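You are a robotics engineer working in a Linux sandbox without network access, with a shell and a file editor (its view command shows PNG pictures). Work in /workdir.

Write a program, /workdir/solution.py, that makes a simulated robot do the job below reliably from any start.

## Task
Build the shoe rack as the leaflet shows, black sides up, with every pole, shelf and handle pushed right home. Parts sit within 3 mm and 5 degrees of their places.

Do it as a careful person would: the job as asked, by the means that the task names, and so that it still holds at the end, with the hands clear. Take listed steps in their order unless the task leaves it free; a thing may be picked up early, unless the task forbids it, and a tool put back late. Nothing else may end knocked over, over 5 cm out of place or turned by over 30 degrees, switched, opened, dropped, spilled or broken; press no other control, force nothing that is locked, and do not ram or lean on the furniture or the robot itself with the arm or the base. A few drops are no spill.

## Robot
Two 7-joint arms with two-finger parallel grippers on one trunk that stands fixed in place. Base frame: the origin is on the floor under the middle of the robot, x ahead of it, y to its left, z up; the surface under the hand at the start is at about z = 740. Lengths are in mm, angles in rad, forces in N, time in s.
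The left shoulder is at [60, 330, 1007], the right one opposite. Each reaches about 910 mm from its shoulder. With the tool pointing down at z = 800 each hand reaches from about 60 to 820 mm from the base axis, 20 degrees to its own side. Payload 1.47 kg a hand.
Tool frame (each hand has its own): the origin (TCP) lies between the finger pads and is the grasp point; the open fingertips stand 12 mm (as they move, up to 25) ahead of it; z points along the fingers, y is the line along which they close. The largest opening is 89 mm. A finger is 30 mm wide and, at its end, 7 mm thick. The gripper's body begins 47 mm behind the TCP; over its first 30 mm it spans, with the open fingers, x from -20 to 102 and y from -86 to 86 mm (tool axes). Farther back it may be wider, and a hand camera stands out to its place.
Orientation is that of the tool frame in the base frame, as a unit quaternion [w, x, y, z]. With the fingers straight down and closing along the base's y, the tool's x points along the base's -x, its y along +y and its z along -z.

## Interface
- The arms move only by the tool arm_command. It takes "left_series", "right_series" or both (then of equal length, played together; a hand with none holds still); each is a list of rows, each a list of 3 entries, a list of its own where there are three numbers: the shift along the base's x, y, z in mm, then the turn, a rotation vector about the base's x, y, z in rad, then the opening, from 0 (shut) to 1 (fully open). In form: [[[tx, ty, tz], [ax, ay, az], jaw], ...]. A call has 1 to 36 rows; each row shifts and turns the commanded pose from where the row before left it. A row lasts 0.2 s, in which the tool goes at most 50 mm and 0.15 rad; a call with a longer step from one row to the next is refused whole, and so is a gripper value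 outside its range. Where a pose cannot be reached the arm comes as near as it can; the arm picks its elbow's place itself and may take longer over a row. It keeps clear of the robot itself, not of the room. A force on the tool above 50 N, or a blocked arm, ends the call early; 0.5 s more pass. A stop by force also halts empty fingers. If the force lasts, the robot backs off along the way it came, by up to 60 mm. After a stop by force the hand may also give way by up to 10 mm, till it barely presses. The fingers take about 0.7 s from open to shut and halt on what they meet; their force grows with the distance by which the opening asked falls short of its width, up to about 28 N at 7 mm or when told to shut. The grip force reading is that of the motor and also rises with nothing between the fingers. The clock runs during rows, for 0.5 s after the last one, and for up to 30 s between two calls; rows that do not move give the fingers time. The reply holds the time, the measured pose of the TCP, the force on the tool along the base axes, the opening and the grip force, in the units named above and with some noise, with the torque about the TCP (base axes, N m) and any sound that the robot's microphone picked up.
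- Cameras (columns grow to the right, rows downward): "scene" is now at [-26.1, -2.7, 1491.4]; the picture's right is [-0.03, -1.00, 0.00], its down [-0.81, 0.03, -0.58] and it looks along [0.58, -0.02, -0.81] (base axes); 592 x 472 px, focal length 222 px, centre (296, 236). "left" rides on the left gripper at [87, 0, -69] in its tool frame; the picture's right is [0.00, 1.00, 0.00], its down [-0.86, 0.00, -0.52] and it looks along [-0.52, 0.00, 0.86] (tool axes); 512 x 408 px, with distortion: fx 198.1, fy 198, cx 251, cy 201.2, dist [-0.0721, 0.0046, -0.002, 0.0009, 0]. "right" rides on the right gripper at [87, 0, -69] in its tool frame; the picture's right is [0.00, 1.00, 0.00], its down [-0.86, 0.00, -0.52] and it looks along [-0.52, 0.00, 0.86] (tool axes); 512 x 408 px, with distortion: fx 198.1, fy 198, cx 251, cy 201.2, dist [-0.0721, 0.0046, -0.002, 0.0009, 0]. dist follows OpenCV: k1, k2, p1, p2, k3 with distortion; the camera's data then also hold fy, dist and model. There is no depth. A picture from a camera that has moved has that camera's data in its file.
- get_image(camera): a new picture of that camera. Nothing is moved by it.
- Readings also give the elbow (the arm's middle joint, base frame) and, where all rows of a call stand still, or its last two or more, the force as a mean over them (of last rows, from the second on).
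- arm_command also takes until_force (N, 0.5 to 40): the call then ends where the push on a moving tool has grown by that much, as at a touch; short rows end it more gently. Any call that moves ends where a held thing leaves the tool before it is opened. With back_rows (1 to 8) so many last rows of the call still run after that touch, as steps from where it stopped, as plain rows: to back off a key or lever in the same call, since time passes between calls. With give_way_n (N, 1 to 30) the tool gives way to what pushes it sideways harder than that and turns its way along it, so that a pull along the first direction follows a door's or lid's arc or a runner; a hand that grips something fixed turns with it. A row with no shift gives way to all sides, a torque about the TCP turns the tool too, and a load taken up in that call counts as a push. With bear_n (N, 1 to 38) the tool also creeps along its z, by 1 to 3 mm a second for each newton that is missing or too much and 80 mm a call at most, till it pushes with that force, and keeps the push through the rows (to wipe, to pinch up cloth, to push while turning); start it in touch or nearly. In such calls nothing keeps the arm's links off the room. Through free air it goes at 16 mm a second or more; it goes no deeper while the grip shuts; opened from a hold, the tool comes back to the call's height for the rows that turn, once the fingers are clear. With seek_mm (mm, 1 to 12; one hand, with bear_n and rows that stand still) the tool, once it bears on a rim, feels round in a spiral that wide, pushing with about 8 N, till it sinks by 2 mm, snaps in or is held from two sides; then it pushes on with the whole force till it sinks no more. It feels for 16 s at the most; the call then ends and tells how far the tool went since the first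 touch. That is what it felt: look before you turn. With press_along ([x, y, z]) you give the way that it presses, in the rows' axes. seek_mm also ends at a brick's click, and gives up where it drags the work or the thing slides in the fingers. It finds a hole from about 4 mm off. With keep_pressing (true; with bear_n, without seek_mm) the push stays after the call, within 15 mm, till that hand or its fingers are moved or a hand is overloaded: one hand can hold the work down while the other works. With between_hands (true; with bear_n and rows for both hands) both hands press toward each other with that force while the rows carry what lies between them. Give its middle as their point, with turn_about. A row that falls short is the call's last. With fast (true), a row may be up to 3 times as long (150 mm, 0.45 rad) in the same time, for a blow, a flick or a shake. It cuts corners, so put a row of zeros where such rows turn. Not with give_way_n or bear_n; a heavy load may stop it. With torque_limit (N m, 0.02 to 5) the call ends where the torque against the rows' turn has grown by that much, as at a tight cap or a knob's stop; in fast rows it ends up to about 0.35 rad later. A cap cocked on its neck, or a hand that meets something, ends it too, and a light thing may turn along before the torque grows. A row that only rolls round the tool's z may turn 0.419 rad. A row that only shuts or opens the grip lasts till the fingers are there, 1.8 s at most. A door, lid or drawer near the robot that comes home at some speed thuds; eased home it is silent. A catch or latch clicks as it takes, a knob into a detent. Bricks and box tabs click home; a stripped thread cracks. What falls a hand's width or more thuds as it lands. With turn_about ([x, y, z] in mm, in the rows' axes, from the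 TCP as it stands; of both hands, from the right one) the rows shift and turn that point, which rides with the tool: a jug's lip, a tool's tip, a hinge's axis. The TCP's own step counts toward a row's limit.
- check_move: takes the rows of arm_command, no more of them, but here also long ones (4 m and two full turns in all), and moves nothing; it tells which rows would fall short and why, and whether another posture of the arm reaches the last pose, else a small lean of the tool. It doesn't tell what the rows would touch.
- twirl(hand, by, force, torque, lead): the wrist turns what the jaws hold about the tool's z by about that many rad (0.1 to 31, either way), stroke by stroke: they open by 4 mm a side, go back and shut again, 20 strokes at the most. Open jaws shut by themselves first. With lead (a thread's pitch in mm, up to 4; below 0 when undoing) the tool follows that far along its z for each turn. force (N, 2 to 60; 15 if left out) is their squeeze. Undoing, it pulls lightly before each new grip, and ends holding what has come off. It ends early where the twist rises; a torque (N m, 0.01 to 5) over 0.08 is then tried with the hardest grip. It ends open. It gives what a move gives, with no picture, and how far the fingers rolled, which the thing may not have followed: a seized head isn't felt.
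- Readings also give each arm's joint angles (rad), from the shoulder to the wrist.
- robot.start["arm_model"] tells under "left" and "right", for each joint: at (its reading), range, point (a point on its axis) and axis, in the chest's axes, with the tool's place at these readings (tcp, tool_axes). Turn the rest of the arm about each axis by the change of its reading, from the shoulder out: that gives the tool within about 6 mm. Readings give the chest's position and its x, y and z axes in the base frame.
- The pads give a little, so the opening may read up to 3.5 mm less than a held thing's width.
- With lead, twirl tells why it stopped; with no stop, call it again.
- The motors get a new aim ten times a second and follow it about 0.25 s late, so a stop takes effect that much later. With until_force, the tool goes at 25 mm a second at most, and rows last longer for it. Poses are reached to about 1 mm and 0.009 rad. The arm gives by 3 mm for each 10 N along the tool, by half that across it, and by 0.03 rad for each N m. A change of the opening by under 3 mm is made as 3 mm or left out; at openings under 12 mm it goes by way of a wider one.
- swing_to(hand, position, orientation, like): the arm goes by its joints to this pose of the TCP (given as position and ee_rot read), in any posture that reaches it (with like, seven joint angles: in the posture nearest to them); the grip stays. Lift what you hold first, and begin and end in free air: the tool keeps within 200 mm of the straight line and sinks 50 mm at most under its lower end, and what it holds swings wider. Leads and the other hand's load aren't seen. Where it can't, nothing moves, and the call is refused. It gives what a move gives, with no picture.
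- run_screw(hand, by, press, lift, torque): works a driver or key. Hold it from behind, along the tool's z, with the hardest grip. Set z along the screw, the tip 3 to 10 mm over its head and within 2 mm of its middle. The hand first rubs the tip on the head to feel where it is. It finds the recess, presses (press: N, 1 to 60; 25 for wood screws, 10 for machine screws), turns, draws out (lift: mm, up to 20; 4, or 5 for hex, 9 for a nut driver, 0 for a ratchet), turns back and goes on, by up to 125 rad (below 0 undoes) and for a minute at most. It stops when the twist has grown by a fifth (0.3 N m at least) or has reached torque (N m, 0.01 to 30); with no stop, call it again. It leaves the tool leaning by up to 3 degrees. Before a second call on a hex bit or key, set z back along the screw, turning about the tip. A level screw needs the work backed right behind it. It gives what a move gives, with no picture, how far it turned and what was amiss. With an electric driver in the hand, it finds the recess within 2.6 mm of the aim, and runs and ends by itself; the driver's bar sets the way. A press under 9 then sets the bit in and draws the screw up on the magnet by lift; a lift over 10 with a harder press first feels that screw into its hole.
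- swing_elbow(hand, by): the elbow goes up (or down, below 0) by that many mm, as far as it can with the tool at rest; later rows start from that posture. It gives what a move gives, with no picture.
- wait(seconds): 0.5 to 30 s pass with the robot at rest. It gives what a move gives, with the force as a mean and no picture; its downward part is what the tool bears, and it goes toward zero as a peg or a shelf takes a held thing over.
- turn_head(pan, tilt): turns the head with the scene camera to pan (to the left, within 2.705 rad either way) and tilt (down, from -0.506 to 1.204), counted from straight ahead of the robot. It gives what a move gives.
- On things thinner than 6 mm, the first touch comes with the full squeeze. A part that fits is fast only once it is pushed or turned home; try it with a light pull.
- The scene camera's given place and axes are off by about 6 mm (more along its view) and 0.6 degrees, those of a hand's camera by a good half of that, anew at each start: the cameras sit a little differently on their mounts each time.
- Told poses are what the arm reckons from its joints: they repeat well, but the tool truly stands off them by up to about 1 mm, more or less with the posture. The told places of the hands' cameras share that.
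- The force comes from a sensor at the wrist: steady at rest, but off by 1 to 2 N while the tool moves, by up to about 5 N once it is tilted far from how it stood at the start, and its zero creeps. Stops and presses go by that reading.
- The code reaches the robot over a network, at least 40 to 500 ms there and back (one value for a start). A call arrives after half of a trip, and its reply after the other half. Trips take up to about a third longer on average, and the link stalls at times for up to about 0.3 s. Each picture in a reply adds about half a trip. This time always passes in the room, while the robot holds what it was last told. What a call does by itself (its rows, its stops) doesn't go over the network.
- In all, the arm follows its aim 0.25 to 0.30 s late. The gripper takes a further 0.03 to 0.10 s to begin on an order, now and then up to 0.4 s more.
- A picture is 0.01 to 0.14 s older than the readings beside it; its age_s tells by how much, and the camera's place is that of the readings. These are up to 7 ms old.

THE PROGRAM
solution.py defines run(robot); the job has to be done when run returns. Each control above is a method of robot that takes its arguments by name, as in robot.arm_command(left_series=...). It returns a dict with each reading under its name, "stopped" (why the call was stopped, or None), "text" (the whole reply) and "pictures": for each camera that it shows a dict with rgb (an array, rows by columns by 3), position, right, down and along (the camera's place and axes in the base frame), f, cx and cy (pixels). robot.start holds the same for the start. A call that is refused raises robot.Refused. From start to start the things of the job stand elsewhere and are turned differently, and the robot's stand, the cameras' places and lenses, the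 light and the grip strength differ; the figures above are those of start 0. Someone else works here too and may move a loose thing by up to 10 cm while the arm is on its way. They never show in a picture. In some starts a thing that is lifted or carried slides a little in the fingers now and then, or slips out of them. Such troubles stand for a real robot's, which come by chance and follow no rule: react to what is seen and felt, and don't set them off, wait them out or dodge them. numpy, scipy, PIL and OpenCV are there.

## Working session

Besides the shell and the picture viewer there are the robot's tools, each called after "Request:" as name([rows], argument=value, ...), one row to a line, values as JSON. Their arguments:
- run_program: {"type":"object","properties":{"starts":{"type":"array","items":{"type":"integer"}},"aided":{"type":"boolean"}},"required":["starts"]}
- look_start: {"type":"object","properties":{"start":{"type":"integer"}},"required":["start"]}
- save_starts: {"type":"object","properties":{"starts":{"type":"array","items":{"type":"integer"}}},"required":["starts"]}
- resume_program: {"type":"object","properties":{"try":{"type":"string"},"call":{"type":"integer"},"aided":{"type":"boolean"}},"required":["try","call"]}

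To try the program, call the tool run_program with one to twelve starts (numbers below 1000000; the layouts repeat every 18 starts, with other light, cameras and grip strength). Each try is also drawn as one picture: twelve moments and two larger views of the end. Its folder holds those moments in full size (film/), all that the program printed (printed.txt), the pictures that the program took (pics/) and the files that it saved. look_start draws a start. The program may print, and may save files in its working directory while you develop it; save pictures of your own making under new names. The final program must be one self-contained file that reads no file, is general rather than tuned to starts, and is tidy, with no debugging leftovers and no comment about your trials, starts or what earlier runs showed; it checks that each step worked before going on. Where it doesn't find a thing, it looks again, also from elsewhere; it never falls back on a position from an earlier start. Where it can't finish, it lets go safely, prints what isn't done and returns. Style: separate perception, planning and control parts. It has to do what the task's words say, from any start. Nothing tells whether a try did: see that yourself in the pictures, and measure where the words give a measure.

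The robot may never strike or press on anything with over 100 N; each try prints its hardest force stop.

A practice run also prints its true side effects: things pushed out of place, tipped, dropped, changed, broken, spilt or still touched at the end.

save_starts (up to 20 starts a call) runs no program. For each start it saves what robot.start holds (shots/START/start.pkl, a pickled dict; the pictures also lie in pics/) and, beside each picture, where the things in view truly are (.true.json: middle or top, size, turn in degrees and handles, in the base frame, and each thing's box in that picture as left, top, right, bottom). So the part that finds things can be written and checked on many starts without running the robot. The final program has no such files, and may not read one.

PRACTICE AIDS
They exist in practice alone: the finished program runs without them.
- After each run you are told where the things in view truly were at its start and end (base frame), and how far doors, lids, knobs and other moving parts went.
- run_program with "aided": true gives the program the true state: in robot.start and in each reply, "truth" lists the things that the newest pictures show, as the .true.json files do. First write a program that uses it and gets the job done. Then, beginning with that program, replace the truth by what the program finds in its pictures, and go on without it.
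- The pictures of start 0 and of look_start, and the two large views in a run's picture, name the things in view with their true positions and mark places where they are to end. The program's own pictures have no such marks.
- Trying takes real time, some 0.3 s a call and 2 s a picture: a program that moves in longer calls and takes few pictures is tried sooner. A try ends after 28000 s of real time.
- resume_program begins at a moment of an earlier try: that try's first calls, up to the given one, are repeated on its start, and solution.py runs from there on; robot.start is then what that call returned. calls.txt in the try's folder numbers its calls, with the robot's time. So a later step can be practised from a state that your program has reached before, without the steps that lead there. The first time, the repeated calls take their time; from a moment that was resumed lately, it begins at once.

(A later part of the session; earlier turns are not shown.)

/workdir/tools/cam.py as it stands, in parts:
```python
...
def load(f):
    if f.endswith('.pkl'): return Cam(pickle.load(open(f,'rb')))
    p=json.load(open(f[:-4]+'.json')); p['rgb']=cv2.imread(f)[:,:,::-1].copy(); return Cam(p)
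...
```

View /workdir/tmp/a.png

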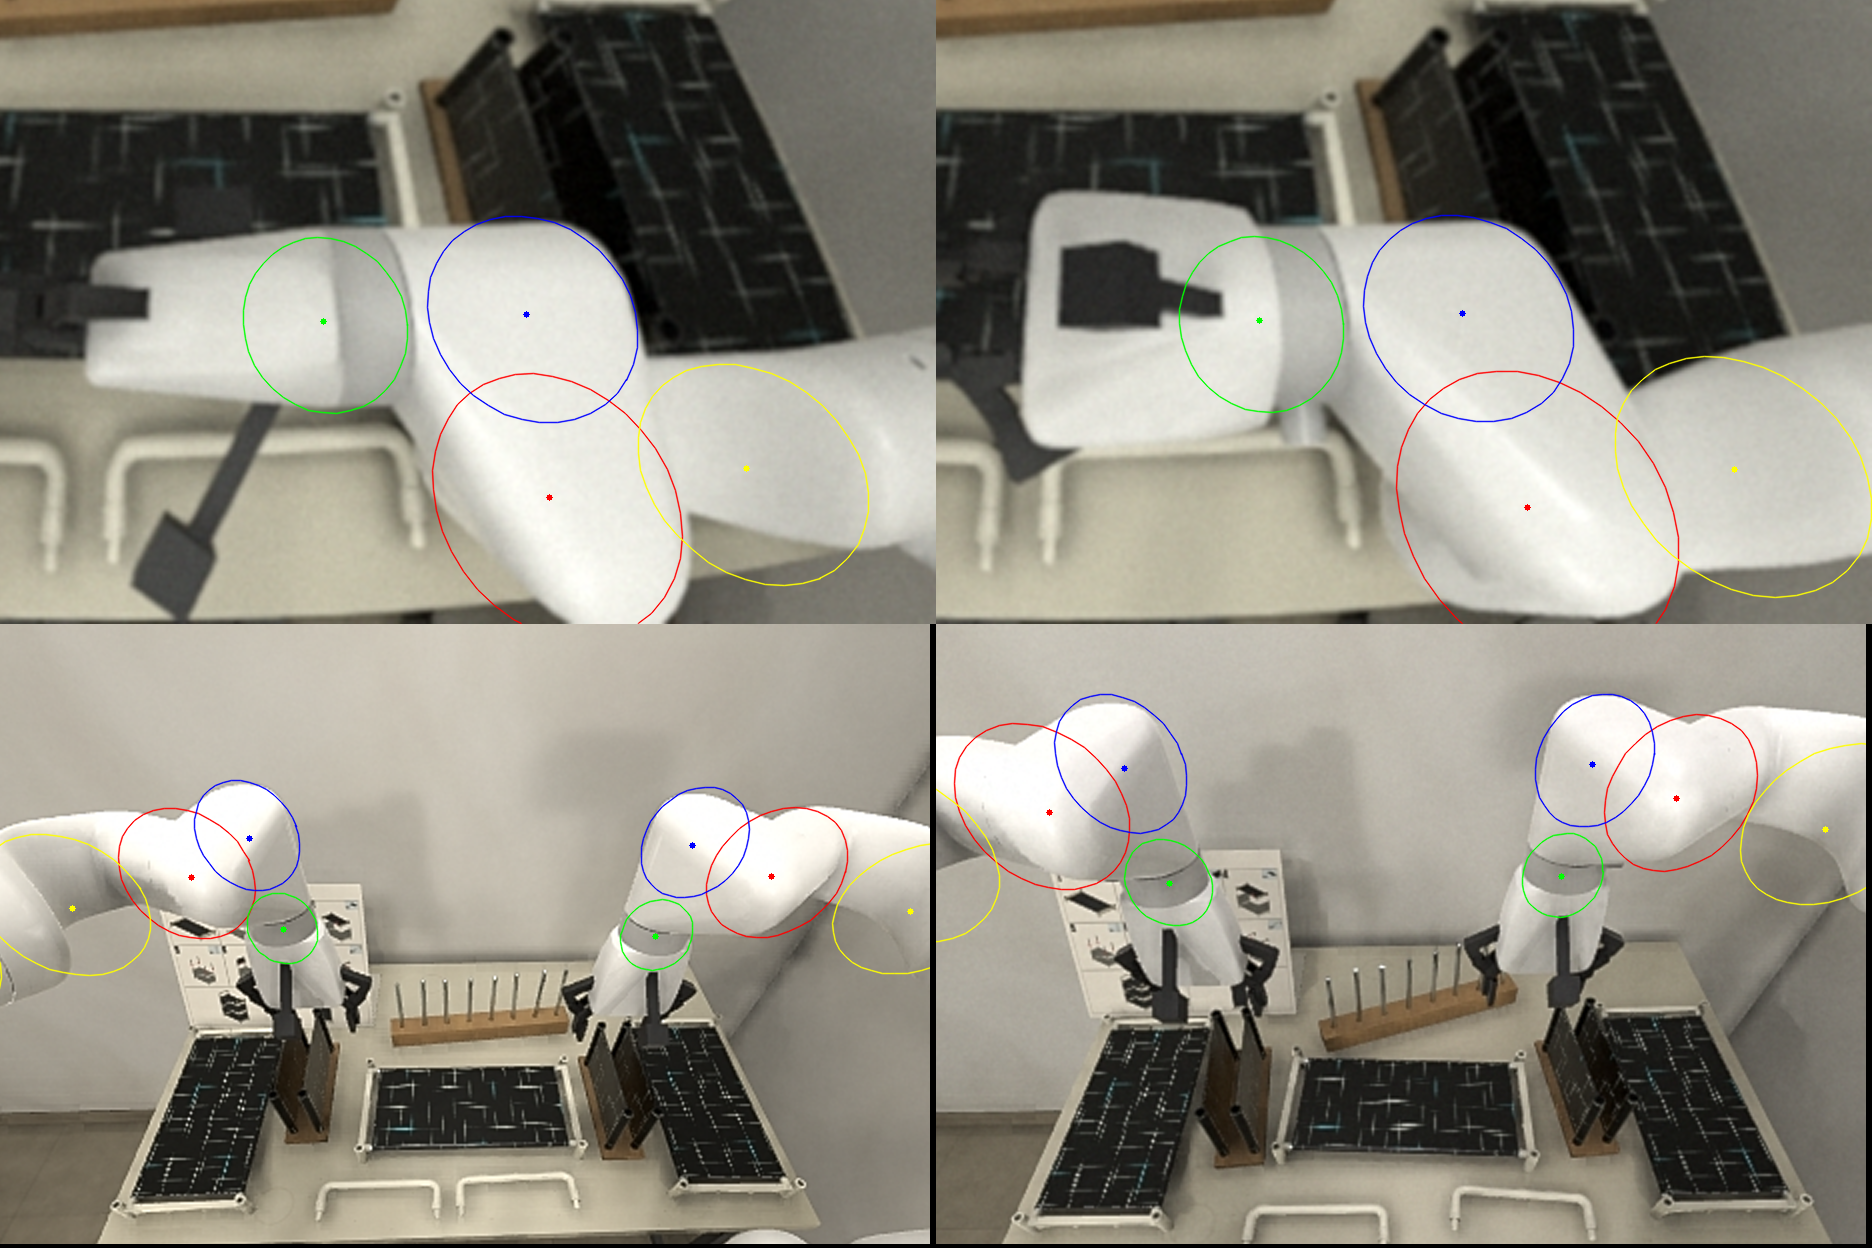

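```bash
cd /workdir; python3 - <<'E'
import pickle,numpy as np
for s in range(0,18,3):
    d=pickle.load(open(f'shots/{s}/start.pkl','rb'))
    print(s,d['chest position'],d['arm_model']['left']['point'][0],d['arm_model']['right']['point'][0],d['left_position'],d['right_position'],d['left_joint angles'],d['right_joint angles'],d['head pan, tilt'])
E
grep -n "out of reach\|>>" runs/00[3-9]*/printed.txt | cut -c1-330 | head -20; head -8 runs/009_start0/calls.txt | cut -c1-200
```

```text
0 [-0.0, -0.1, 1007.1] [60.0, 330.0, 0.0] [60.0, -330.0, 0.0] [425.0, 184.2, 1043.3] [400.1, -232.7, 1042.3] [0.682, -0.304, -0.262, 2.121, -0.08, 1.316, -2.688] [1.333, -0.677, -0.787, 2.213, -0.463, 1.457, -2.414] [-0.035, 0.953]
3 [-0.1, -0.1, 1007.0] [60.0, 330.0, 0.0] [60.0, -330.0, 0.0] [430.3, 170.6, 1075.0] [379.2, -97.4, 1085.9] [1.19, -0.335, -0.654, 1.991, -0.204, 1.424, -2.55] [0.927, -0.293, -0.251, 1.99, -0.072, 1.436, -2.445] [0.059, 0.965]
6 [-0.1, -0.1, 1007.0] [60.0, 330.0, 0.0] [60.0, -330.0, 0.0] [346.8, 182.0, 1104.8] [412.3, -211.4, 1036.8] [1.065, -0.578, -0.41, 2.117, -0.216, 1.564, -2.423] [1.389, -0.599, -0.827, 2.18, -0.436, 1.41, -2.409] [-0.016, 0.944]
9 [0.1, -0.1, 1006.9] [60.0, 330.0, 0.0] [60.0, -330.0, 0.0] [442.7, 135.3, 1030.1] [437.1, -251.8, 1048.9] [0.791, -0.175, -0.297, 2.039, -0.052, 1.269, -2.625] [1.583, -0.775, -0.981, 2.086, -0.62, 1.557, -2.365] [-0.108, 0.967]
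12 [-0.0, -0.1, 1007.0] [60.0, 330.0, 0.0] [60.0, -330.0, 0.0] [411.1, 212.9, 1097.2] [437.8, -149.0, 1017.0] [0.646, -0.375, -0.257, 2.026, -0.094, 1.478, -2.726] [1.454, -0.333, -0.89, 2.1, -0.269, 1.267, -2.468] [0.106, 0.953]
15 [-0.1, -0.1, 1007.1] [60.0, 330.0, 0.0] [60.0, -330.0, 0.0] [424.5, 184.7, 1068.9] [447.7, -116.8, 1057.3] [1.241, -0.407, -0.702, 2.042, -0.262, 1.424, -2.522] [0.634, -0.126, -0.122, 1.918, -0.014, 1.351, -2.627] [0.171, 0.963]
runs/008_start0/printed.txt:11:  >> stopped in row 7 (left hand): the force on the tool changed by as much as was asked; the commanded pose now lies on the row's line, as far along as the tool got
runs/008_start0/printed.txt:34:  >> stopped in row 7 (left hand): the force on the tool changed by as much as was asked; the commanded pose now lies on the row's line, as far along as the tool got
runs/008_start0/printed.txt:44:  >> left hand out of reach, approached as far as the arm can: row 5 (row 5: the arm is stretched; short by 17.0 mm and 0.0 rad)
runs/008_start0/printed.txt:46:  >> left hand out of reach, approached as far as the arm can: row 1 (row 1: the arm is stretched; short by 15.0 mm and 0.0 rad)
runs/008_start0/printed.txt:48:  >> left hand out of reach, approached as far as the arm can: row 1 (row 1: the arm is stretched; short by 16.0 mm and 0.0 rad)
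runs/008_start0/printed.txt:60:  >> stopped in row 6 (left hand): the force on the tool changed by as much as was asked; the commanded pose now lies on the row's line, as far along as the tool got
runs/008_start0/printed.txt:91:  >> stopped in row 6 (left hand): the force on the tool changed by as much as was asked; the commanded pose now lies on the row's line, as far along as the tool got
runs/009_start0/printed.txt:28:  >> the right forearm leant on something, up to 30 N
runs/009_start0/printed.txt:29:  >> stops so far: 1
runs/009_start0/printed.txt:30:  >> stopped in row 12 (right hand): the arm was blocked (forearm on something outside); the commanded pose is now the measured one
runs/009_start0/printed.txt:32:  >> stops so far: 1
runs/009_start0/printed.txt:34:  >> stops so far: 1
runs/009_start0/printed.txt:36:  >> stops so far: 1
runs/009_start0/printed.txt:37:  >> stopped in row 31 (left hand): the force on the tool changed by as much as was asked; the commanded pose now lies on the row's line, as far along as the tool got
runs/009_start0/printed.txt:39:  >> stops so far: 1
runs/009_start0/printed.txt:41:  >> stops so far: 1
runs/009_start0/printed.txt:43:  >> stops so far: 1
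runs/009_start0/printed.txt:45:  >> stops so far: 1
runs/009_start0/printed.txt:47:  >> stops so far: 1
runs/009_start0/printed.txt:49:  >> stops so far: 2, the hardest at 50 N
1 1.4 s arm_command
2 2.9 s arm_command
3 5.9 s arm_command
4 8.7 s arm_command
5 8.8 s get_image
6 11.8 s arm_command
7 11.9 s get_image
8 14.0 s arm_command
```

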